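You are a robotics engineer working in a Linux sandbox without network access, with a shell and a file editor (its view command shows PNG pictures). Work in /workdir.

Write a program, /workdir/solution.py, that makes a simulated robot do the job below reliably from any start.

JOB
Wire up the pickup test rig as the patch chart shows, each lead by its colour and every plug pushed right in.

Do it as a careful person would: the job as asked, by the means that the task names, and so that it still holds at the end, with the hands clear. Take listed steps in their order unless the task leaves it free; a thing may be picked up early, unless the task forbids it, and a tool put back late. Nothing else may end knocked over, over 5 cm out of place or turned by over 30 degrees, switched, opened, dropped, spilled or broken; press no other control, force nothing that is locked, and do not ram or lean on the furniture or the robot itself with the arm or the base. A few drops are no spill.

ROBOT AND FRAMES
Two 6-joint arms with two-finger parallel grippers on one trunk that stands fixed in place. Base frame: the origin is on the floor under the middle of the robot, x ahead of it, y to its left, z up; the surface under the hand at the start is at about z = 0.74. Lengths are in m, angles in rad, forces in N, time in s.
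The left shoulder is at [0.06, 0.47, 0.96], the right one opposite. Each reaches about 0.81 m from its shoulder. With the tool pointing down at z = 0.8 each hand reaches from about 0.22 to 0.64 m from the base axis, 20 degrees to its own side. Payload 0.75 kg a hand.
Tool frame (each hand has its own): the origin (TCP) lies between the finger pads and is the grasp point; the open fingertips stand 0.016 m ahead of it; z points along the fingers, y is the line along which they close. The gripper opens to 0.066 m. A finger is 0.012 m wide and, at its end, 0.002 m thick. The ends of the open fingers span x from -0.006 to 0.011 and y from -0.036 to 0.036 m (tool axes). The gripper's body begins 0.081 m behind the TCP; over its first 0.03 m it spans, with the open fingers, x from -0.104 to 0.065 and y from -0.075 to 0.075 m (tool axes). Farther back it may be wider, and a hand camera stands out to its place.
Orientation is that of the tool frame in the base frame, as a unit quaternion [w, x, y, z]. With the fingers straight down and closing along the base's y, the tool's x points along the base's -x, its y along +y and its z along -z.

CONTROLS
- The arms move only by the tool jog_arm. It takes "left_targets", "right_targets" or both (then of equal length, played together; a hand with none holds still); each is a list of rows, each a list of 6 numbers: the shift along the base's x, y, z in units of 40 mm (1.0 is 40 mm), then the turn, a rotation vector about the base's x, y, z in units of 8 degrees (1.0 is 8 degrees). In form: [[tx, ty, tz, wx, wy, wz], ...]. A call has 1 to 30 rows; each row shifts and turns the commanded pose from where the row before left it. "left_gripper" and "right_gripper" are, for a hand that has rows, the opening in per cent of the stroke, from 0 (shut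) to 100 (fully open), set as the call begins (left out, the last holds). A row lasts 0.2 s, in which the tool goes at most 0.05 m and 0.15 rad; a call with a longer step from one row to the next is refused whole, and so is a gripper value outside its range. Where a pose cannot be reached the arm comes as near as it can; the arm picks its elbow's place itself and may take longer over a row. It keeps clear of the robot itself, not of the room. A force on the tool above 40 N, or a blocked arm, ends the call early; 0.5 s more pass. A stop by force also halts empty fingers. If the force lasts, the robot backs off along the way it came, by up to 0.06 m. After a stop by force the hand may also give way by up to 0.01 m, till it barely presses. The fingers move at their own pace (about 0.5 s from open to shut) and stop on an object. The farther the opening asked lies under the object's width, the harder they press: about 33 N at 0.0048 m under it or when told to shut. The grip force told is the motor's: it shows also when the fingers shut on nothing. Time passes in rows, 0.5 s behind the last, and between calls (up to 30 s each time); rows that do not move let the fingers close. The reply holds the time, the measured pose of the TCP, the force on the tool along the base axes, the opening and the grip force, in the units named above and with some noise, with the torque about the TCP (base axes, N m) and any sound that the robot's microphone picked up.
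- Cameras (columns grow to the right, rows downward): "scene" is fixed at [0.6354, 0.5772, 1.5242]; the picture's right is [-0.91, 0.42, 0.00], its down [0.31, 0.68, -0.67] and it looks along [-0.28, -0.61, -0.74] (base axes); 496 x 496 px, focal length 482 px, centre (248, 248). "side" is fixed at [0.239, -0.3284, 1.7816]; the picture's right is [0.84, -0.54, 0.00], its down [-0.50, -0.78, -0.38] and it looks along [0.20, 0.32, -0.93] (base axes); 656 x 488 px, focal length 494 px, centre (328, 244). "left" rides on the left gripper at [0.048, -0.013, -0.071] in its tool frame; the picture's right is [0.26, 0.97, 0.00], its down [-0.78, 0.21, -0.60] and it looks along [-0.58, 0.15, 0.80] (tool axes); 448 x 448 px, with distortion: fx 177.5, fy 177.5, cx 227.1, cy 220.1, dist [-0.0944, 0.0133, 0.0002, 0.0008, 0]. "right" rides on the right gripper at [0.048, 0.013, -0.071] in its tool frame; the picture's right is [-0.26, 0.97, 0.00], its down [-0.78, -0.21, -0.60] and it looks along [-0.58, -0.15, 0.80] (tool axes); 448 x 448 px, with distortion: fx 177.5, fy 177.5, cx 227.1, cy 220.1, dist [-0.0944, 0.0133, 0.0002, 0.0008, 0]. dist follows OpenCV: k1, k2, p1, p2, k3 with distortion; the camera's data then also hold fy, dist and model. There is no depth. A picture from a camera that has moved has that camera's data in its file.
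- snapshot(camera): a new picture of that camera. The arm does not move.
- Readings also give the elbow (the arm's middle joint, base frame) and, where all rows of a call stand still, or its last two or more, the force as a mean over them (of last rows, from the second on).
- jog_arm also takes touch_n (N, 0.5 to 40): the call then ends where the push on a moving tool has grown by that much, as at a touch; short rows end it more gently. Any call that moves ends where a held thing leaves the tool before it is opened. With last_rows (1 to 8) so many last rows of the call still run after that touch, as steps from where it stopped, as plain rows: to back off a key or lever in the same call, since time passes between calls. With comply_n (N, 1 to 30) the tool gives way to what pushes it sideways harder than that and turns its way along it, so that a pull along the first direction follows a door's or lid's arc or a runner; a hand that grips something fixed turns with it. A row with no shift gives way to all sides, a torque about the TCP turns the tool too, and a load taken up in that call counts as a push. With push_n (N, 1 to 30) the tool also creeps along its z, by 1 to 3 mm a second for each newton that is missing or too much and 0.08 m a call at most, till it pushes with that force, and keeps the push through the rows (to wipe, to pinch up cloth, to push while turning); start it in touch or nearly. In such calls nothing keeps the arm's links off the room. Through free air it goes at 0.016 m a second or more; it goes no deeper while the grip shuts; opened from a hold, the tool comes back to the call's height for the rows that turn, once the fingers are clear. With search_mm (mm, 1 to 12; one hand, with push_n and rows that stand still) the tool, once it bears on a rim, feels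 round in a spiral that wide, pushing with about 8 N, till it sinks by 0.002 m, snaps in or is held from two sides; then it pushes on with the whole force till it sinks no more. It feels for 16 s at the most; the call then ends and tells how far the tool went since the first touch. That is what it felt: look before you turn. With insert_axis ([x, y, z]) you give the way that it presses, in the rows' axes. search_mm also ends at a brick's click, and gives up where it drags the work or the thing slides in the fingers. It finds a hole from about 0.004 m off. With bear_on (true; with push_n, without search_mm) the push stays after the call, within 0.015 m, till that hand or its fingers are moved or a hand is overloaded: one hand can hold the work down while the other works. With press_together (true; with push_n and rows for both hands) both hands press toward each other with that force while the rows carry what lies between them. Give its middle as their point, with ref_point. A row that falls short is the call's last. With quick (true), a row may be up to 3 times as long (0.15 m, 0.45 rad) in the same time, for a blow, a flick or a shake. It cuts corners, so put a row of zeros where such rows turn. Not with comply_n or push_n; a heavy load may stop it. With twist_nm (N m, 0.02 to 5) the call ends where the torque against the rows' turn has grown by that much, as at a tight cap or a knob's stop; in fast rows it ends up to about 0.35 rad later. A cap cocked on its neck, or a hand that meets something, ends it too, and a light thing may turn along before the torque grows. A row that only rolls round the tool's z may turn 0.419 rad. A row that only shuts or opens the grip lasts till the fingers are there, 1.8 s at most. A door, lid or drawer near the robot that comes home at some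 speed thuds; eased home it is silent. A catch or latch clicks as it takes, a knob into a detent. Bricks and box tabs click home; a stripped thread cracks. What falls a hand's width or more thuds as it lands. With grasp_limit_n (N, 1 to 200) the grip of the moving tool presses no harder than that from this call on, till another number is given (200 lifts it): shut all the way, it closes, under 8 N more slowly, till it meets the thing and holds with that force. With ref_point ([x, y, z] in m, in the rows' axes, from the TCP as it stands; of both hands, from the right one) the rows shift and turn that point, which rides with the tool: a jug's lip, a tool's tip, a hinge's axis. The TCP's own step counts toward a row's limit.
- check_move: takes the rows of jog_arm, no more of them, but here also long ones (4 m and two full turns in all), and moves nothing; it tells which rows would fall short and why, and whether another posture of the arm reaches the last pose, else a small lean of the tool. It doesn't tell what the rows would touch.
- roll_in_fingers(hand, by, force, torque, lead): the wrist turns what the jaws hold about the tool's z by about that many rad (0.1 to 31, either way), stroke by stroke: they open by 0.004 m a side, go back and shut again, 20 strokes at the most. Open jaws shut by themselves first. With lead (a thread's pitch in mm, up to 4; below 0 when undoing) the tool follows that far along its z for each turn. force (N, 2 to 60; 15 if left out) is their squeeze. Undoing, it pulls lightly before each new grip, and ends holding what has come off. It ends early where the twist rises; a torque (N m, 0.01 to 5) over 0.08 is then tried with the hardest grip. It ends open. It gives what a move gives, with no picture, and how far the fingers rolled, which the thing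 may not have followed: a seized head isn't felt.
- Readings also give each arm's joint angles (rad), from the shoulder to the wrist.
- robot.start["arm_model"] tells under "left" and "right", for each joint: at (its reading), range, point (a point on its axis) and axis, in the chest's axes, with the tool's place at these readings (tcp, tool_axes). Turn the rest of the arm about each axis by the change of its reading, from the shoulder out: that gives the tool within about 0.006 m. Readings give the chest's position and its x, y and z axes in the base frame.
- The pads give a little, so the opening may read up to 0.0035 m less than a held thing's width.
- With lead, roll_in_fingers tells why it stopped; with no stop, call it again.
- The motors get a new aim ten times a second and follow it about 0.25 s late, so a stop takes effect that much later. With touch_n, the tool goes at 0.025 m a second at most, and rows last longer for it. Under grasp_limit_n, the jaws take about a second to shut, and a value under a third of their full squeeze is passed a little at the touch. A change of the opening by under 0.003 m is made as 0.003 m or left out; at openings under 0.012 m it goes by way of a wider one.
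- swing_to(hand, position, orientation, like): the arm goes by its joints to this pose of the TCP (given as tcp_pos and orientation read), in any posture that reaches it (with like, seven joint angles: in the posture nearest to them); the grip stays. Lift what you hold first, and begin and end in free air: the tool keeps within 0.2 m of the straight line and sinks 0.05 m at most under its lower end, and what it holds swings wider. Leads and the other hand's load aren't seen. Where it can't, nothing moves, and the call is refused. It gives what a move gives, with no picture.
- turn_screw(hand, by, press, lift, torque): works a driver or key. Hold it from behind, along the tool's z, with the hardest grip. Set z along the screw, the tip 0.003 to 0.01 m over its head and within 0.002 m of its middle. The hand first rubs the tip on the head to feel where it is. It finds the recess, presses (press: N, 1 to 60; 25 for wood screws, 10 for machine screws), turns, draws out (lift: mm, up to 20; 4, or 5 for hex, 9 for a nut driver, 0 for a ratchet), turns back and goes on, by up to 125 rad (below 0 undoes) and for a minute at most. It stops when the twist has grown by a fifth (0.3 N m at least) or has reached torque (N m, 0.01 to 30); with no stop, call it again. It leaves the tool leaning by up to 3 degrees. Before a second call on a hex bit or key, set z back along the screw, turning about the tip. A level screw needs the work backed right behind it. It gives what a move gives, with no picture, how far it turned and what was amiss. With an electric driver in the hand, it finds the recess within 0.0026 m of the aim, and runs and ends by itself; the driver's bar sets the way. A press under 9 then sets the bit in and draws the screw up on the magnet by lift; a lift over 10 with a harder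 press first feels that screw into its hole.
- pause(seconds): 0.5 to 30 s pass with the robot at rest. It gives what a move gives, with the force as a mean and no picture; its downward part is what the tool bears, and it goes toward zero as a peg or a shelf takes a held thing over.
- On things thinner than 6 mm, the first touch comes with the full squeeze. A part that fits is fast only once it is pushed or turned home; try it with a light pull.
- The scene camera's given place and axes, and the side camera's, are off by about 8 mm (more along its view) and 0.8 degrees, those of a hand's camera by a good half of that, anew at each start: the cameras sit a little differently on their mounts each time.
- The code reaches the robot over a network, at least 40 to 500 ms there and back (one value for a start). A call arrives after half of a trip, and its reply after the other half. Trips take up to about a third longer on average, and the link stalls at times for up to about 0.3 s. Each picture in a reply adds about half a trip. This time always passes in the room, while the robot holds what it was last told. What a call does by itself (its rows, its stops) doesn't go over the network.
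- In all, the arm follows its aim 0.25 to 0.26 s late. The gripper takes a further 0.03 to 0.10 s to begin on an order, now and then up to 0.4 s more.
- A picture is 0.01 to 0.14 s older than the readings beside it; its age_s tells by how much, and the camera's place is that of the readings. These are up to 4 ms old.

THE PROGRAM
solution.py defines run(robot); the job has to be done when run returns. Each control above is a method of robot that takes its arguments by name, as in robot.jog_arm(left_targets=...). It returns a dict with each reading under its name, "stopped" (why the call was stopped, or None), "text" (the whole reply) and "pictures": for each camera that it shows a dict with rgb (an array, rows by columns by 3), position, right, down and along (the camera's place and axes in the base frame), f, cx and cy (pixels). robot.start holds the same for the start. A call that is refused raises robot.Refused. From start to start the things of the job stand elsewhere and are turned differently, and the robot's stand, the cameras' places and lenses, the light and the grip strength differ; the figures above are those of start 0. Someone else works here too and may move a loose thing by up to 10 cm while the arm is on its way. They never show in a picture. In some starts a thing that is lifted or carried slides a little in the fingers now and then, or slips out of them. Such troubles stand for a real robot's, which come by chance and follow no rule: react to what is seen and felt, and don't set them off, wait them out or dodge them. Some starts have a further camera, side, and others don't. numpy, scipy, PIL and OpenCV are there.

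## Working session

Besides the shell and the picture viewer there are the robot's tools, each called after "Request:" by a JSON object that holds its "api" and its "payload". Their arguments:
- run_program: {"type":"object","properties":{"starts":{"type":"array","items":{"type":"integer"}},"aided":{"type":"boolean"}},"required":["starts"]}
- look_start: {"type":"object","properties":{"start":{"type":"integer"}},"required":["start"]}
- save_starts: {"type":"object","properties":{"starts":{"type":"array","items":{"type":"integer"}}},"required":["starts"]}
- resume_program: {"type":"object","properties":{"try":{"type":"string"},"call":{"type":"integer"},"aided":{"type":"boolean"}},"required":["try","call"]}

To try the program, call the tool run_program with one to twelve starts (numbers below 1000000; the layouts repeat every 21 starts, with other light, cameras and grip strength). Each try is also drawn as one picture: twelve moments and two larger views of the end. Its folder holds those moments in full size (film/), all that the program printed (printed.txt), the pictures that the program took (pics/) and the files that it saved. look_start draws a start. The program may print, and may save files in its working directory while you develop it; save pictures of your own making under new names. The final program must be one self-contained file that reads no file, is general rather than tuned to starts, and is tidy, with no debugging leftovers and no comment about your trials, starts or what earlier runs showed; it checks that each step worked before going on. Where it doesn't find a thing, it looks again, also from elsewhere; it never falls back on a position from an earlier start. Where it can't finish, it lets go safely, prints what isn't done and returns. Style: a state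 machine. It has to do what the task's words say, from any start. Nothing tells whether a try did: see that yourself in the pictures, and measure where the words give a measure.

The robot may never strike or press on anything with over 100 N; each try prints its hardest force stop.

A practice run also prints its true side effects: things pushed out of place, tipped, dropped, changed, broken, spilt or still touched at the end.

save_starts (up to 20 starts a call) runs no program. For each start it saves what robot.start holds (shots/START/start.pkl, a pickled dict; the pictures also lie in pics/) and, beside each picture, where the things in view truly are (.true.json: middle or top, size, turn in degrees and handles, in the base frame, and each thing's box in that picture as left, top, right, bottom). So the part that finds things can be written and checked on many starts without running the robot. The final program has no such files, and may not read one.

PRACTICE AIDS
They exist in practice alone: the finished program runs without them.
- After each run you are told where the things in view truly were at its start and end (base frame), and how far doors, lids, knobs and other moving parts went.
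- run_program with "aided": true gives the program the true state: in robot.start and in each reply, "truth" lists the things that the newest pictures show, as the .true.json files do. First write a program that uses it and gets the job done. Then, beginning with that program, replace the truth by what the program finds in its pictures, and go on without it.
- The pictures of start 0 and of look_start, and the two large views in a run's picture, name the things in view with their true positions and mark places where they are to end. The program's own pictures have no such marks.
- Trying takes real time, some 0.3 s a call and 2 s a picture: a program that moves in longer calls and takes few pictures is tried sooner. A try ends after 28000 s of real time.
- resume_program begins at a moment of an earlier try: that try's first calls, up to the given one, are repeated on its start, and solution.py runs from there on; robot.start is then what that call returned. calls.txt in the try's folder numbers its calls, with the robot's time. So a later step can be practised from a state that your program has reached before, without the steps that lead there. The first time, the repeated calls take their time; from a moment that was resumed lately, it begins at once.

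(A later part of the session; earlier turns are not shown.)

```bash
cd /workdir && wc -l src/*.py && cat e.py mk.sh sm.sh lg.sh ed.py && cat src/a_base.py src/c_arm.py
```

```text
  137 src/a_base.py
  152 src/b_panel.py
  386 src/c_arm.py
  129 src/d_room.py
   64 src/dev.py
  257 src/e_leads.py
   52 src/f_chart.py
  247 src/g_plans.py
  422 src/h_job.py
 1846 total
LIMIT=840
DIAG=diag
STOP=lambda job,state: job.setbacks>=5
def run(robot): begin(robot)
#!/bin/bash
cd /workdir; cat src/[a-z]_*.py src/dev.py $1 > solution.py
#!/bin/bash
# summary of a run number
for d in runs/$1_start*; do echo "## ${d#runs/}  $(tail -n 400 $d/log.txt | grep '\] == ' | tail -1 | cut -d' ' -f3- | sed 's/cpu.*//')"; grep -E 'SEATED|SETBACK|LIMIT|Error|REGRIP|RIG MOVED|== lay_down|PINERR' $d/log.txt | sed -E 's/PINERR (.)[a-z]* \[ *([-0-9.]+) +([-0-9.]+) .*pecks/pin\1(\2,\3)x/; s/SEATED (.*) attempt/OK:\1#/; s/SETBACK [a-z]+ /!/; s/== lay_down.*/lay/; s/stopped in row.*force on the tool passed.*/FORCE/' | cut -c1-60 | tr '\n' ' '; echo; done
#!/bin/bash
# compact log
for r in "$@"; do echo "#### $r"; grep -v -E '\] (push |== (push|release|plan|measure|pick|carry|aim|find|start|calib|read_ch|survey)|cal |survey |chart )' runs/$r/log.txt | grep -v '^   ' | cut -c1-${W:-230}; done
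def sub(p,a,b,n=1):
    p='/workdir/src/'+p; s=open(p).read(); assert s.count(a)>=1,(p,a); open(p,'w').write(s.replace(a,b) if n==0 else s.replace(a,b,n))
def cut(p,a,b,new):
    p='/workdir/src/'+p; s=open(p).read(); i=s.index(a); j=s.index(b,i) if b else len(s); open(p,'w').write(s[:i]+new+s[j:])
"""Wires up the pickup test rig as its patch chart shows."""
from collections import Counter
from copy import deepcopy
from functools import lru_cache
from itertools import islice, product

import cv2
import numpy as np
from scipy.ndimage import map_coordinates
from scipy.optimize import least_squares
from scipy.spatial.transform import Rotation

# ---------------------------------------------------------------- geometry

UP = np.array([0.0, 0.0, 1.0])
rad = np.radians
norm = np.linalg.norm


def rot(vector):
    return cv2.Rodrigues(np.asarray(vector, float))[0]


def rotvec(matrix):
    return Rotation.from_matrix(matrix).as_rotvec()


def rot_y(angle):
    c, s = np.cos(angle), np.sin(angle)
    return np.array([[c, 0, s], [0, 1, 0], [-s, 0, c]])


def rot_z(angle):
    c, s = np.cos(angle), np.sin(angle)
    return np.array([[c, -s, 0], [s, c, 0], [0, 0, 1]])


def unit(vector):
    return vector / (norm(vector, axis=-1, keepdims=True) + 1e-12)


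def wrap(angle):
    return (angle + np.pi) % (2 * np.pi) - np.pi


def heading(yaw):
    return np.array([np.cos(yaw), np.sin(yaw), 0.0])


def leaning(yaw, tilt):
    """Tool axes with the fingers tilted from straight down toward yaw, the camera underneath."""
    return rot_z(yaw) @ rot_y(-tilt) @ np.diag([-1.0, 1.0, -1.0])


def plane_grid(x0, x1, y0, y1, z, step):
    """Points of a level plane, laid out as seen from above with x up and y to the left."""
    xs, ys = np.arange(x1, x0 - step / 2, -step), np.arange(y1, y0 - step / 2, -step)
    return np.stack(np.broadcast_arrays(xs[:, None], ys[None, :], z), -1)


class Camera:
    """A picture with its lens and its place."""

    lenses = {}

    def __init__(self, picture, place=None, axes=None):
        self.picture, self.rgb = picture, picture["rgb"]
        self.place = np.array(picture["position"], float) if place is None else place
        if axes is None:
            u, _, v = np.linalg.svd(np.array([picture["right"], picture["down"], picture["along"]], float).T)
            axes = u @ v
        self.axes = axes
        self.focal = np.array([picture["f"], picture.get("fy", picture["f"])])
        self.centre = np.array([picture["cx"], picture["cy"]]) - 0.5
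        self.dist = np.array(picture.get("dist", np.zeros(5)), float)
        self.size = np.array(self.rgb.shape[1::-1])

    def moved(self, change):
        return Camera(self.picture, self.place + change[:3], rot(change[3:]) @ self.axes)

    def in_frame(self, origin, axes):
        return Camera(self.picture, (self.place - origin) @ axes, axes.T @ self.axes)

    def distort(self, x, y):
        k1, k2, p1, p2, k3 = self.dist
        r = x * x + y * y
        gain = 1 + r * (k1 + r * (k2 + r * k3))
        return x * gain + 2 * p1 * x * y + p2 * (r + 2 * x * x), y * gain + p1 * (r + 2 * y * y) + 2 * p2 * x * y

    def project(self, points):
        local = (np.asarray(points) - self.place) @ self.axes
        depth = np.maximum(local[..., 2], 1e-4)
        x, y = self.distort(np.clip(local[..., 0] / depth, -4, 4), np.clip(local[..., 1] / depth, -4, 4))
        return np.stack([x, y], -1) * self.focal + self.centre

    def undistort(self, pixels):
        goal = (np.asarray(pixels, float) - self.centre) / self.focal
        x, y = goal[..., 0], goal[..., 1]
        for _ in range(20):
            a, b = self.distort(x, y)
            x, y = x + goal[..., 0] - a, y + goal[..., 1] - b
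        return np.stack([x, y, np.ones_like(x)], -1)

    def all_rays(self):
        lens = (*self.focal, *self.centre, *self.dist, *self.size)
        if lens not in self.lenses:
            self.lenses[lens] = unit(self.undistort(np.stack(np.meshgrid(*map(np.arange, self.size)), -1)))
        return self.lenses[lens] @ self.axes.T

    def on_level_rays(self, rays, z):
        return self.place + rays * ((z - self.place[2]) / np.minimum(rays[..., 2], -1e-3))[..., None]

    def on_level(self, pixels, z):
        return self.on_level_rays(unit(self.undistort(pixels)) @ self.axes.T, z)

    def sees(self, points, border=3):
        pixels = self.project(points)
        ahead = (np.asarray(points) - self.place) @ self.axes[:, 2] > 0.015
        return ahead & ((pixels > border) & (pixels < self.size - border - 1)).all(-1)

    def sample(self, points, image=None):
        pixels = self.project(points).astype(np.float32)
        return cv2.remap(self.rgb if image is None else image, pixels[..., 0], pixels[..., 1], cv2.INTER_LINEAR)


def robust_fit(residuals, start, prior, spread, scales):
    """Gauss-Newton with outlier weights; returns the parameters, their residuals and information."""
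    x, stiffness = np.array(start, float), np.diag(1 / np.asarray(spread, float) ** 2)
    for scale in scales:
        r = residuals(x)
        jacobian = np.stack([(residuals(x + e) - r) / 1e-5 for e in np.eye(len(x)) * 1e-5], -1)
        weights = 1 / (scale * (1 + (r / scale) ** 2)) ** 2
        information = jacobian.T @ (jacobian * weights[:, None]) + stiffness
        x -= np.linalg.solve(information, jacobian.T @ (weights * r) + stiffness @ (x - prior))
    return x, residuals(x), information


# ---------------------------------------------------------------- the arms

UPPER_ARM = np.array([0.0596, 0.0, 0.3])
FOREARM, HAND = 0.3, 0.1997
ROW_SHIFT, ROW_TURN = 0.04, rad(8)
JOINT_STIFFNESS = np.array([43.0, 265.0, 227.0, 30.0, 65.0, 10.0])
STROKE = 0.066


class Setback(Exception):
    """A step did not go as planned."""


def finger_sections():
    """Along a finger: z in the tool frame, half its breadth and its thickness."""
    z = np.array([0.015, 0.007, -0.002, -0.013, -0.025, -0.038, -0.052, -0.066])
    return z, np.interp(-z, [-0.016, 0.038, 0.052], [0.006, 0.027, 0.02]), np.minimum(0.002 + 0.44 * (0.015 - z), 0.026)


@lru_cache(None)
def hand_spheres(width, side):
    """Rows of x, y, z and radius in the tool frame, with a margin that grows from the fingertips back."""
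    rows = [(k * (half - thick / 2), sign * (width + thick) / 2, z, thick / 2 + 0.07 * (0.015 - z))
            for z, half, thick in zip(*finger_sections()) for k in (-1, 0, 1) for sign in (-1, 1)]
    rows += [(0, y, -0.083, 0.027) for y in np.linspace(-0.06, 0.06, 7)]
    rows += [(x, y, z, 0.023) for x, z in ((-0.098, -0.111), (-0.078, -0.122)) for y in (-0.012, 0.012)]
    rows += [(-0.05, 0, -0.12, 0.022), (-0.012, 0, -0.11, 0.034), (0, 0, -0.15, 0.042), (0, 0, -0.2, 0.04)]
    rows += [(0.054, 0.013 * side, -0.079, 0.015), (0.034, 0.013 * side, -0.083, 0.01)]
    return np.array(rows)


class Arm:
    """One arm: its calibrated kinematics, and moves that allow for the joints' friction.

    Joint vectors and poses are the true ones, that is the readings with the offsets added.
    """

    def __init__(self, link, name):
        self.link, self.name = link, name
        model = link.reading["arm_model"][name]
        self.side = np.sign(model["axis"][0][2])
        self.shoulder = np.array(model["point"][1]) + np.round(link.reading["chest position"], 2)
        self.limits = np.delete(model["range"], 2, 0).T
        self.offsets, self.mount_error = np.zeros(6), np.zeros(6)
        self.lag, self.aim, self.sent = np.zeros(6), None, None
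        self.pin_error = np.zeros(3)
        place, axes = self.read_pose()
        camera = Camera(link.reading["pictures"][name]).in_frame(place, axes)
        self.mount = camera.place, camera.axes

    def chain(self, q):
        """A point on each joint's axis, the axes, and the tool's pose."""
        waist = rot_z(self.side * q[0])
        upper = waist @ rot_y(q[1])
        elbow = self.shoulder + upper @ UPPER_ARM
        fore = upper @ rot_y(q[2])
        wrist = elbow + fore[:, 2] * FOREARM
        rolled = fore @ rot_z(self.side * q[3])
        axes = rolled @ rot_y(q[4]) @ rot_z(self.side * q[5])
        points = np.array([self.shoulder, self.shoulder, elbow, wrist, wrist, wrist])
        spins = np.array([self.side * UP, waist[:, 1], waist[:, 1],
                          self.side * fore[:, 2], rolled[:, 1], self.side * axes[:, 2]])
        return points, spins, wrist + axes[:, 2] * HAND, axes

    def forward(self, q):
        return self.chain(q)[2:]

    def jacobian(self, q):
        points, spins, place, _ = self.chain(q)
        return np.c_[np.cross(spins, place - points), spins].T

    def inverse(self, place, axes, near=None):
        """The joints for a tool pose, or None; with near, on the wrist's branch nearest to it."""
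        reach = place - axes[:, 2] * HAND - self.shoulder
        upper, crook = norm(UPPER_ARM), np.arctan2(UPPER_ARM[0], UPPER_ARM[2])
        cosine = (reach @ reach - upper ** 2 - FOREARM ** 2) / (2 * upper * FOREARM)
        if abs(cosine) > 1:
            return None
        waist, bend = np.arctan2(reach[1], reach[0]), np.arccos(cosine)
        lift = np.arctan2(norm(reach[:2]), reach[2]) - np.arctan2(FOREARM * np.sin(bend), upper + FOREARM * cosine)
        m = (rot_z(waist) @ rot_y(lift + bend)).T @ axes
        q = np.array([self.side * waist, lift - crook, bend + crook, self.side * np.arctan2(m[1, 2], m[0, 2]),
                      np.arccos(np.clip(m[2, 2], -1, 1)), self.side * np.arctan2(m[2, 1], -m[2, 0])])
        if near is None:
            return q
        flipped = np.r_[q[:3], q[3] + np.pi, -q[4], q[5] + np.pi]
        return min((near + wrap(each - near) for each in (q, flipped)), key=lambda each: norm(each - near))

    def slack(self, q):
        """How far the joints are from their stops, the stretched arm and the straight wrist."""
        if q is None:
            return -1.0
        return min((q - self.limits[0]).min(), (self.limits[1] - q).min(), q[2] - 0.4, abs(q[4]) - 0.1)

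    def reading(self, what):
        return self.link.reading[f"{self.name}_{what}"]

    def read_pose(self):
        quaternion = np.roll(self.reading("orientation"), -1)
        return np.array(self.reading("tcp_pos")), Rotation.from_quat(quaternion).as_matrix()

    def read_joints(self, pose=None):
        """The joint readings, sharpened by the steadier reading of the tool's pose."""
        q = raw = np.delete(self.reading("joint angles"), 2)
        place, axes = pose or self.read_pose()
        weights = np.repeat([5.0, 0.3], 3)
        for _ in range(2):
            at, turned = self.forward(q)
            jacobian = self.jacobian(q) * weights[:, None]
            error = np.r_[place - at, rotvec(axes @ turned.T)] * weights
            q = q + np.linalg.solve(jacobian.T @ jacobian + np.eye(6), jacobian.T @ error + raw - q)
        return q

    @property
    def joints(self):
        return self.read_joints() + self.offsets

    @property
    def pose(self):
        return self.forward(self.joints)

    def camera_pose(self, q, mount_error=None):
        error = self.mount_error if mount_error is None else mount_error
        place, axes = self.forward(q)
        return place + axes @ (self.mount[0] + error[:3]), axes @ rot(error[3:]) @ self.mount[1]

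    def look(self):
        """A picture from the hand, with the camera's calibrated place; its joints are the read ones."""
        picture = self.link.call("snapshot", camera=self.name)["pictures"][self.name]
        given = Camera(picture)
        axes = given.axes @ self.mount[1].T
        q = self.read_joints((given.place - axes @ self.mount[0], axes))
        camera = Camera(picture, *self.camera_pose(q + self.offsets))
        camera.arm, camera.joints = self, q
        camera.fingers = self.finger_outlines(*self.forward(q + self.offsets))
        return camera

    def finger_outlines(self, place, axes):
        width = self.reading("gripper_width")
        corners = np.array([(k * half, width / 2 + out * thick, z) for z, half, thick in zip(*finger_sections())
                            for k in (-1, 0, 1) for out in (0, 1)])
        return [place + (corners * [1, sign, 1]) @ axes.T for sign in (-1, 1)]

    def load(self, q):
        """The torque of the arm's own weight on the shoulder and the elbow."""
        points, spins, place, _ = self.chain(q)
        masses = ((0.8, (points[1] + points[2]) / 2), (0.9, (points[2] + points[3]) / 2), (0.7, (points[3] + place) / 2))
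        return [sum(9.81 * m * np.cross(UP, at - points[j]) @ spins[j] for m, at in masses[j - 1:]) for j in (1, 2)]

    def friction(self, q):
        """How far each joint's command runs ahead of it in a slow move."""
        shoulder, elbow = np.abs(self.load(q))
        return np.array([2.4, 9.5 + 1.1 * shoulder, 2.8 + elbow, 2.0, 5.5, 2.0]) / 1000

    def command(self, q, lag):
        shoulder, elbow = self.load(q)
        sag = np.array([0, 0.002 * (shoulder - 6), 0.011 * (elbow - 1.3), 0, -0.012, 0])
        return self.forward(q - self.offsets + lag - sag)

    def send(self, poses, still=0, opening=None, **options):
        """Commands these poses, one a row; tells whether a touch ended the move."""
        rows = []
        for place, axes in poses:
            shift, turn = place - self.sent[0], rotvec(axes @ self.sent[1].T)
            parts = int(max(norm(shift) / 0.048, norm(turn) / 0.145)) + 1
            rows += [list(np.r_[shift / ROW_SHIFT, turn / ROW_TURN] / parts)] * parts
            self.sent = place, axes
        rows += [[0.0] * 6] * still
        if opening is not None:
            options[f"{self.name}_gripper"] = opening
        for first in range(0, len(rows), 30):
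            reply = self.link.call("jog_arm", **{f"{self.name}_targets": rows[first:first + 30]}, **options)
            if reply["stopped"] or "out of reach" in reply["text"]:
                self.lag = np.zeros(6)
                if "touch_n" in options and "as much as was asked" in str(reply["stopped"]):
                    return True
                raise Setback(reply["stopped"] or "a pose was out of reach")
        return False

    def follow(self, path, again=False, **options):
        """Runs through joint vectors. With again it goes on from the last command, so that a move repeats exactly."""
        if not again:
            self.aim = self.joints
            self.sent = self.command(self.aim, self.lag)
        poses = []
        for goal in path:
            self.lag = np.where(abs(goal - self.aim) > 2e-4, np.sign(goal - self.aim) * self.friction(goal), self.lag)
            self.aim = goal
            poses.append(self.command(goal, self.lag))
        return self.send(poses, **options)

    def press(self, steps, point):
        """For each pair of joints and force, commands the joints and as much beyond them as it takes to push so at point."""
        poses = []
        for goal, force in steps:
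            points, spins = self.chain(goal)[:2]
            poses.append(self.command(goal, self.lag + np.cross(spins, point - points) @ force / JOINT_STIFFNESS))
            self.aim = goal
        place, axes = poses[0]
        half = (place + self.sent[0]) / 2, rot(rotvec(axes @ self.sent[1].T) / 2) @ self.sent[1]
        self.send([half] + poses, still=2)

    def grip(self, opening):
        self.follow([], still=4, opening=opening)
        return self.reading("gripper_width")

    def placed(self, q, place):
        """Joints that put the tool at place with the wrist bent as in q, or None."""
        q = q.copy()
        for _ in range(12):
            error = place - self.forward(q)[0]
            if norm(error) < 2e-4:
                return q
            step = np.linalg.lstsq(self.jacobian(q)[:3, :3], error, rcond=None)[0]
            q[:3] += step / max(1, norm(step) / 0.3)
        return None

    def spaced(self, start, goal, step):
        """Evenly spaced joint vectors from start to goal, the start left out."""
        probes = [self.forward(q) for q in np.linspace(start, goal, 5)]
        longest = max(max(norm(b[0] - a[0]) / step, norm(rotvec(b[1] @ a[1].T)) / 0.13) for a, b in zip(probes, probes[1:]))
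        count = int(max(4 * longest, abs(goal - start).max() / 0.15)) + 1
        return list(np.linspace(start, goal, count + 1)[1:])

    def blend(self, start, goal, step):
        """Like spaced, but with the tool on a straight line as far as the arm reaches it."""
        path, ends = self.spaced(start, goal, step), (self.forward(start)[0], self.forward(goal)[0])
        line = [self.placed(q, place) for q, place in zip(path, np.linspace(*ends, len(path) + 1)[1:])]
        return line if all(self.slack(q) > -0.05 for q in line) else path

    def line(self, start, place, axes=None, step=0.02):
        """Joint vectors that carry the tool along a line, turning evenly, or None where that is out of reach."""
        p0, r0 = self.forward(start)
        turn = np.zeros(3) if axes is None else rotvec(axes @ r0.T)
        count = int(max(norm(place - p0) / step, norm(turn) / 0.12)) + 1
        path = [start]
        for share in np.arange(1, count + 1) / count:
            q = self.inverse(p0 + share * (place - p0), rot(share * turn) @ r0, path[-1])
            if self.slack(q) < -0.05:
                return None
            path.append(q)
        return path[1:]

    def move(self, place, axes=None, step=0.02, **options):
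        path = self.line(self.joints, place, axes, step)
        if path is None:
            raise Setback("a straight move was out of reach")
        return self.follow(path, **options)

    def locate(self, point):
        place, axes = self.pose
        return place + axes @ point

    def spheres(self, q, width, cargo=()):
        """Centres and radii of spheres that cover the hand, the forearm and the cargo, given in the tool frame."""
        points, _, place, axes = self.chain(q)
        hand = np.vstack([hand_spheres(round(width, 3), self.side), *cargo])
        forearm = np.linspace(points[3], points[2], 6)[1:]
        return np.r_[place + hand[:, :3] @ axes.T, forearm], np.r_[hand[:, 3], [0.04] * 5]


class Approach:
    """A straight way in for a point of the tool, starting back behind its goal.

    The hand swivels a little about that point on the way, so that no joint sticks. The way then repeats
    closely, and each pass aims off by what the one before it missed.
    """

    def __init__(self, arm, axes, point, back):
        self.arm, self.axes, self.point, self.back = arm, axes, point, back
        self.bias, self.miss, self.passes = np.zeros(3), np.zeros(3), 0
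        inverse = np.linalg.pinv(arm.jacobian(arm.joints))
        swivels = [twist * UP + 0.045 * heading(k * np.pi / 6) for twist in (-0.09, -0.05, 0.05, 0.09) for k in range(12)]
        rates = abs(np.array([np.r_[back - np.cross(swivel, axes @ point), swivel] for swivel in swivels]) @ inverse.T)
        self.swivel = swivels[np.argmax(np.minimum(rates.min(1), 0.025) - 0.02 * rates.max(1))]

    def glide(self, goal, shares):
        """Passes through these shares of the way, 1 being its start and 0 the goal; returns how far off it ends."""
        arm, path = self.arm, [self.arm.joints]
        for share in shares:
            axes = rot(share * self.swivel) @ self.axes
            path.append(arm.inverse(goal + self.bias + share * self.back - axes @ self.point, axes, path[-1]))
            if path[-1] is None:
                raise Setback("an approach was out of reach")
        arm.follow(path[1:], again=self.passes > 0, still=1)
        return goal + shares[-1] * self.back - arm.locate(self.point)

    def line_up(self, goal, share, good):
        """Repeats the way as far as share, till good accepts the miss."""
        for _ in range(5):
            self.bias += np.clip(self.miss * (0.9 if self.passes == 1 else 0.7), -0.005, 0.005)
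            self.miss = self.glide(goal, [1, *np.linspace(1, share, 5)])
            self.passes += 1
            if good(self.miss):
                break
        return self.miss


class Link:
    """The robot, with its newest readings."""

    def __init__(self, robot):
        self.robot, self.reading = robot, dict(robot.start)
        self.snaps = 0

    def call(self, control, **arguments):
        reply = getattr(self.robot, control)(**arguments)
        self.reading.update({key: value for key, value in reply.items() if key != "pictures"})
        self.snaps += "snap" in str(reply.get("heard"))
        return reply


class Calibration:
    """Joint offsets, camera mounts and the rig's pose, fitted to the hands' views of the panel."""

    SPREAD = np.r_[0.03, 0.015, 0.015, 0.06, 0.04, 0.06, [0.005] * 3, [0.008] * 3]
    MODEL_NOISE = np.diag(np.repeat([0.0003, 0.0012], 3) ** 2)

    def __init__(self, arms, table):
        self.arms, self.views = arms, []
        self.rig = np.array([0.5, -0.07, table + RIG_HEIGHT, 0.0])
        self.panel_z = self.rig[2]

    def on_panel(self, camera, rig=None):
        rig = self.rig if rig is None else rig
        return camera.in_frame(rig[:3], rot_z(rig[3]))

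    def to_base(self, point):
        return self.rig[:3] + rot_z(self.rig[3]) @ point

    def follow_rig(self, camera):
        """Checks the rig's place in a picture that should show it well; tells whether it has moved."""
        expected = self.on_panel(camera)
        near = norm(LINE_POINTS - expected.place, axis=1) < 0.3
        if (expected.sees(LINE_POINTS, 20) & near).sum() < 120 or expected.place[2] < 0.09:
            return False
        found = track_panel(expected, (), (0.004, 0.01))
        for rig in () if found else search_panel(camera, self.rig[2])[:12:3]:
            found = found or track_panel(self.on_panel(camera, rig), (12, 5), (0.004, 0.02))
        if not found:
            return False
        seen, turn = found[0], camera.axes @ found[0].axes.T
        spot = np.r_[seen.place[:2].clip(-RIG_HALF, RIG_HALF), 0]
        yaw, there = np.arctan2(turn[1, 0], turn[0, 0]), camera.place + turn @ (spot - seen.place)
        if norm((there - self.to_base(spot))[:2]) < 0.004 and abs(yaw - self.rig[3]) < 0.02:
            return False
        self.rig = np.r_[(there - rot_z(yaw) @ spot)[:2], self.rig[2], yaw]
        return True

    def count(self, arm):
        return sum(view[0] is arm for view in self.views)

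    def add(self, arm, camera):
        """Takes a picture into the fit; tells whether it showed the panel."""
        known = self.count(arm)
        guesses = [self.rig] if known else search_panel(camera, self.rig[2])[:12:3]
        for rig in guesses:
            reaches = (28, 12, 5) if known < 3 else (12, 5)
            found = track_panel(self.on_panel(camera, rig), reaches, (0.01, 0.06))
            if found:
                if not self.views:
                    self.rig = rig
                seen, information = found
                weight = np.linalg.cholesky(np.linalg.inv(np.linalg.inv(information) + self.MODEL_NOISE)).T
                self.views.append((arm, camera.joints, seen.place, seen.axes, weight))
                self.fit()
                return True
        return False

    def fit(self):
        def residuals(x):
            turn, errors = rot_z(x[3]), [x[4:] / np.tile(self.SPREAD, len(self.arms)), [(x[2] - self.panel_z) / 0.004]]
            for arm, q, place, axes, weight in self.views:
                own = x[4:].reshape(-1, 12)[self.arms.index(arm)]
                at, turned = arm.camera_pose(q + own[:6], own[6:])
                errors.append(weight @ np.r_[(at - x[:3]) @ turn - place, rotvec(turn.T @ turned @ axes.T)])
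            return np.concatenate(errors)

        start = np.concatenate([self.rig] + [np.r_[arm.offsets, arm.mount_error] for arm in self.arms])
        result = least_squares(residuals, start, loss="soft_l1", f_scale=3, x_scale=0.01, ftol=1e-4)
        self.rig = result.x[:4]
        for arm, own in zip(self.arms, result.x[4:].reshape(-1, 12)):
            arm.offsets, arm.mount_error = own[:6], own[6:]
        return result
```

```bash
cd /workdir && cat src/g_plans.py
```

```text
# ---------------------------------------------------------------- plans

GRIP_ALONG = -0.0015
PICK_OPENING, RELEASE_OPENING = 38, 32
DIRECT_TILTS = rad(np.array([42, 32, 22, 37, 47, 27, 52]))
ROLLS = rad(np.array(sorted(range(-165, 181, 15), key=abs)))
CORD_REACH = 0.205
HOVER = 0.02
HANG_DROP, HANG_AHEAD = 0.185, 0.035


class Grasp:
    """How a hand takes a plug: with the fingers tilted toward its pin, and the camera on the pin's side unless flipped."""

    def __init__(self, arm, tilt, flipped=False):
        self.arm, self.tilt = arm, tilt
        self.turn = rot_y(tilt) @ rot_z(np.pi * flipped)
        self.point = (0.016 + 0.006 * abs(np.tan(tilt)) - 0.006 / np.cos(tilt)) * UP
        self.held = Plug(self.point - GRIP_ALONG * self.turn[0], self.turn[0], across=self.turn[1])

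    def pose(self, plug):
        axes = plug.axes @ self.turn
        return plug.at(GRIP_ALONG) - axes @ self.point, axes

    def joints(self, room, plug, margin=0.0005):
        """The joints at the grasp and before it, or None where the hand does not get there."""
        place, axes = self.pose(plug)
        if axes[2, 2] > -0.3:
            return None
        low, high = (self.arm.inverse(place + shift, axes) for shift in (0.003 * UP, 0.005 * UP - 0.03 * axes[:, 2]))
        if min(self.arm.slack(low), self.arm.slack(high)) < 0.05 or abs(low - high).max() > 0.7:
            return None
        if any(room.clearance(self.arm, q, PICK_OPENING / 100 * STROKE) < margin for q in (low, high)):
            return None
        return low, high

    def options(self, room, plug):
        """The plug, rolled to each side from which this grasp gets at it, with the joints there."""
        for roll in ROLLS:
            rolled = plug.rolled(roll)
            poses = self.joints(room, rolled)
            if poses:
                yield rolled, poses[0]


def upright(held, yaw):
    """Tool axes that point the held plug straight down, the fingers toward yaw."""
    axes = leaning(yaw, np.arctan2(held.direction[0], held.direction[2]))
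    return rot(np.cross(axes @ held.direction, -UP)) @ axes


class Planner:
    """Rates the ways of bringing a plug to one socket; anchor is the socket that its other end is in, if any."""

    def __init__(self, room, arms, socket, anchor, noise):
        self.room, self.arms, self.socket, self.anchor, self.noise = room, arms, socket, anchor, noise
        self.cord_root = None if anchor is None else room.socket(anchor) + 0.034 * UP
        grasps = [Grasp(arm, tilt) for tilt, arm in product(DIRECT_TILTS, arms)]
        ways = [(grasp, self.insertion(grasp.arm, grasp.held)) for grasp in grasps]
        self.direct_grasps = [(grasp, way[0] + 3 * abs(grasp.tilt - DIRECT_TILTS[0])) for grasp, way in ways if way]

    def insertion(self, arm, held):
        """The cost and the tool axes of the best way to put a held plug into the socket, or None."""
        room, socket, ways, width = self.room, self.socket, [], RELEASE_OPENING / 100 * STROKE
        for turn in rad(np.arange(-90, 121, 7.5)):
            axes = upright(held, room.yaw + turn)
            place = room.socket(socket) - axes @ held.at(PIN_TIP)
            poses = [arm.inverse(place + shift, axes) for shift in (-PIN_LENGTH * UP, HOVER * UP, -0.04 * axes[:, 2])]
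            if min(map(arm.slack, poses)) < 0.06 or np.ptp(poses, axis=0).max() > 0.8:
                continue
            if any(room.clearance(arm, q, width, [socket]) < 0.001 for q in poses):
                continue
            seated = poses[0]
            beside = room.clearance(arm, seated, width, ["rig", socket])
            cost = (0.3 * abs(turn) + 2 * max(0.6 - seated[4], 0) + 2 * max(1.1 - seated[2], 0) + 60 * max(0.012 - beside, 0)
                    + 2 * max(0.3 - arm.slack(seated), 0) + 4 * room.intrusion(arm, seated, width, [socket]))
            ways.append((cost + self.noise(), axes))
        return min(ways, key=lambda way: way[0]) if ways else None

    def grasp_cost(self, grasp, plug, q, view=None):
        """How awkward, tight and crowded a grasp is."""
        room, arm, width = self.room, grasp.arm, PICK_OPENING / 100 * STROKE
        place, axes = grasp.pose(plug)
        fingers = np.array(list(product((-0.006, 0, 0.006), (-0.016, -0.012, 0.012, 0.016), [0.013])))
        cost = (0.5 * np.arccos(-axes[2, 2]) + 0.5 * abs(plug.axes[2, 1]) + 2 * max(0.3 - arm.slack(q), 0)
                + 60 * max(0.012 - room.clearance(arm, q, width, ["table", "rig"]), 0)
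                + 4 * room.intrusion(arm, q, width, [self.anchor]))
        if view:
            cost += 4 * view.clutter(place + fingers @ axes.T) + 3 * (1 - plug.score)
        if self.anchor:
            t = np.linspace(0.15, 0.9, 12)[:, None]
            handles = (plug.at(PLUG_TAIL), plug.at(PLUG_TAIL - 0.1), self.cord_root + 0.1 * UP, self.cord_root)
            cord = sum(weight * t ** k * (1 - t) ** (3 - k) * handle for k, (weight, handle) in enumerate(zip((1, 3, 3, 1), handles)))
            centres, radii = arm.spheres(q, width)
            cost += 8 * np.maximum(radii + 0.004 - norm(cord[:, None] - centres, axis=2), 0).max(1).sum()
        return cost + self.noise()

    def direct_ways(self, plug, view):
        """Cost, grasp and rolled plug for each way that leads straight into the socket."""
        return [(cost + self.grasp_cost(grasp, rolled, q, view), grasp, rolled, None)
                for grasp, cost in self.direct_grasps for rolled, q in grasp.options(self.room, plug)]

    def effort(self, plug):
        """About what it would cost to take a plug that lay so, and to put it in."""
        grasps = [(grasp, cost) for grasp, cost in self.direct_grasps if grasp.tilt in DIRECT_TILTS[:3]]
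        return min([cost + self.grasp_cost(grasp, *option) for grasp, cost in grasps
                    for option in islice(grasp.options(self.room, plug), 1)] + [6])

    def resting_places(self):
        """Poses in front of the rig in which to leave a plug so that it can be taken for the socket; best first."""
        room, places = self.room, []
        if self.anchor:
            anchor = room.socket(self.anchor)
            for reach, yaw in product((0.17, 0.19), rad(np.array([165, 150, 135, 120, -165, -150, -135, -120]))):
                direction = heading(room.yaw + yaw)
                plug = Plug(anchor + reach * direction + (PLUG_RADIUS - RIG_HEIGHT) * UP, direction)
                cord = np.linspace(anchor, plug.at(PLUG_TAIL), 12) * (1, 1, 0) + (anchor[2] + 0.03) * UP
                crowding = 30 * max(0.035 - room.hard.distance(cord, ["table", "rig", "trimmer 0", "trimmer 1", self.anchor]).min(), 0)
                if room.to_panel(plug.middle)[0] < -0.125:
                    places.append((crowding + 15 * max(0.08 - reach * abs(np.sin(yaw)), 0), plug))
        else:
            for x, y, way in product((-0.155, -0.175), np.arange(-0.27, 0.3, 0.06), (1, -1)):
                plug = Plug(room.to_base((x, y, PLUG_RADIUS - RIG_HEIGHT)), heading(room.yaw + way * rad(85)))
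                places.append((abs(y - SOCKETS[self.socket][1]), plug))
        rated = []
        for cost, plug in places:
            if min(plug.at(PIN_TIP)[0], plug.at(-0.05)[0]) > 0.25:
                tip, likely = plug.at(PIN_TIP), []
                for turn, dip in product((-0.35, 0.35), (0, 0.6) if self.anchor else (0,)):
                    direction = np.cos(dip) * heading(plug.yaw + turn) - np.sin(dip) * UP
                    likely.append(Plug(tip - PIN_TIP * direction, direction))
                rated.append((cost + np.mean([self.effort(each) for each in likely]), plug))
        say('places', [(round(c, 1), np.round(room.to_panel(p.middle)[:2] * 1000).tolist()) for c, p in sorted(rated, key=lambda place: place[0])[:5]])
        return [plug for _, plug in sorted(rated, key=lambda place: place[0])]

    def rest_for(self, grasp, places):
        """The first of these places that a grasp can reach, with its rank, or None."""
        for rank, place in enumerate(places):
            for rolled, _ in grasp.options(self.room, place):
                return rank, rolled
        return None

    def indirect_ways(self, plugs, view):
        """Cost, grasp, rolled plug and resting place for each way of moving a plug to where it can be taken better."""
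        places, ways = self.resting_places(), []
        for arm, tilt, flipped in product(self.arms, rad(np.arange(-45, 46, 15)), (False, True)):
            grasp = Grasp(arm, tilt, flipped)
            options = [option for plug in plugs for option in grasp.options(self.room, plug)]
            rest = options and self.rest_for(grasp, places)
            for rolled, q in options if rest else ():
                ways.append((self.grasp_cost(grasp, rolled, q, view) + 0.08 * rest[0] + 0.3 * abs(tilt), grasp, rolled, rest[1]))
        return ways


# ---------------------------------------------------------------- putting a plug in

PECKS = np.array([(0, 0), (1.7, 0), (-1.7, 0), (0.6, 1.5), (-0.6, -1.5), (3.4, 0), (-3.4, 0), (-1.4, 1.5), (1.4, -1.5),
                  (2.6, 1.5), (-2.6, -1.5), (5.1, 0), (-5.1, 0)]) / 1000
WIGGLES = ((3, 0), (6, 0), (3, 2), (6, 3), (9, 3))


class Insertion:
    """The held plug's way into its socket: axes is the tool's turn, tip the pin's end in the tool frame."""

    def __init__(self, arm, axes, tip, hole):
        self.arm, self.axes, self.tip, self.hole = arm, axes, tip, hole
        forward = unit(axes[:, 2] * (1, 1, 0))
        self.frame = np.c_[forward, np.cross(UP, forward), UP]
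        self.grip = tip + (PIN_TIP - GRIP_ALONG) * UP @ axes
        self.approach = Approach(arm, axes, tip, 0.016 * UP)
        self.targets = [hole + self.frame[:, :2] @ offset for offset in PECKS]
        self.floors, self.trim = [0.0], np.zeros(3)

    @property
    def depth(self):
        return self.hole[2] - self.arm.locate(self.tip)[2] - np.median(self.floors)

    def press(self, force, sway=0, rock=0, lead=0.0015):
        """Bears down on the upright pin from where it is; returns how far it went.

        With sway the hand also pushes round to all sides with that force, with rock it nods by so many degrees.
        """
        arm, before, steps = self.arm, self.depth, []
        here, point = arm.locate(self.grip), arm.locate(self.tip)
        for angle in [*np.arange(12) * np.pi / 6, None] if sway else [None]:
            around, nod = (0 * UP, 0) if angle is None else (heading(angle), np.sin(2 * angle))
            axes = rot(self.trim + rad(rock) * nod * self.axes[:, 1]) @ self.axes
            q = arm.inverse(here - lead * UP - axes @ self.grip, axes, arm.aim)
            if q is None:
                raise Setback("the push was out of reach")
            steps.append((q, sway * around - force * UP))
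        arm.press(steps, point)
        self.trim = np.clip(self.trim + 0.6 * rotvec(self.axes @ arm.pose[1].T), -0.05, 0.05)
        say('push', force, sway, rock, 'at', np.round((arm.locate(self.tip) - self.hole) @ self.frame * 1000, 1), 'rot', np.round(np.degrees(rotvec(arm.pose[1] @ self.axes.T)) @ self.frame, 1), np.round(arm.reading('force') @ self.frame), arm.link.snaps, DIAG(arm))
        return self.depth - before

    def peck(self):
        """Sets the pin down at the next spot; tells whether it went into the socket there."""
        if not self.targets:
            raise Setback("the pin did not find the socket")
        arm, frame, floor = self.arm, self.frame, np.median(self.floors)
        target = self.targets.pop(0)
        goal = target - (floor + 0.003) * UP
        miss = self.approach.line_up(goal, 0.36, lambda miss: (abs(miss @ frame) < (0.001, 0.0008, 0.0015)).all())
        self.approach.glide(goal, (0.27, 0.18, 0.09, 0))
        say('peck', np.round((target - self.hole) @ frame * 1000, 1), self.approach.passes, 'miss', np.round(miss @ frame * 1000, 1), 'at', np.round((arm.locate(self.tip) - self.hole) @ frame * 1000, 1))
        self.targets = [other for other in self.targets if norm((other - target + miss)[:2]) > 0.0007]
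        self.trim = np.zeros(3)
        for force, sway, least in ((4, 0, 0.0009), (6, 0, 0.0012), (7, 1.5, 0.004)):
            self.press(force, sway)
            if self.depth > 0.004:
                error = (arm.locate(self.tip) - self.hole) * (1, 1, 0)
                say('PINERR', arm.name, np.round(error @ frame * 1000, 1), 'learnt', np.round(arm.pin_error @ self.axes.T @ frame * 1000, 1), 'pecks', len(self.floors))
                arm.pin_error -= 0.3 * np.clip(error @ self.axes, -0.002, 0.002)
                return True
            if self.depth < least:
                break
        self.floors.append(self.depth + floor)
        return False

    def push(self):
        """Presses harder while the plug stands, and wiggles it where it binds; tells whether it snapped in."""
        link = self.arm.link
        snaps, force, wiggle = link.snaps, 8, (0, 0)
        wiggles = {deep: list(WIGGLES[:5 if deep else 3]) for deep in (False, True)}
        for _ in range(24):
            went, wiggle, deep = self.press(force, *wiggle), (0, 0), self.depth > 0.006
            if link.snaps > snaps or self.depth > 0.017:
                break
            if went > 0.001:
                force += 1
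            elif force < (16 if deep else 9):
                force += 4
            elif wiggles[deep]:
                wiggle = wiggles[deep].pop(0)
                force += deep
            elif deep and force < 23:
                force += 3
            else:
                break
        if link.snaps > snaps:
            self.press(force, lead=0)
        self.arm.lag = np.zeros(6)
        self.press(2, lead=0)
        return link.snaps > snaps
```

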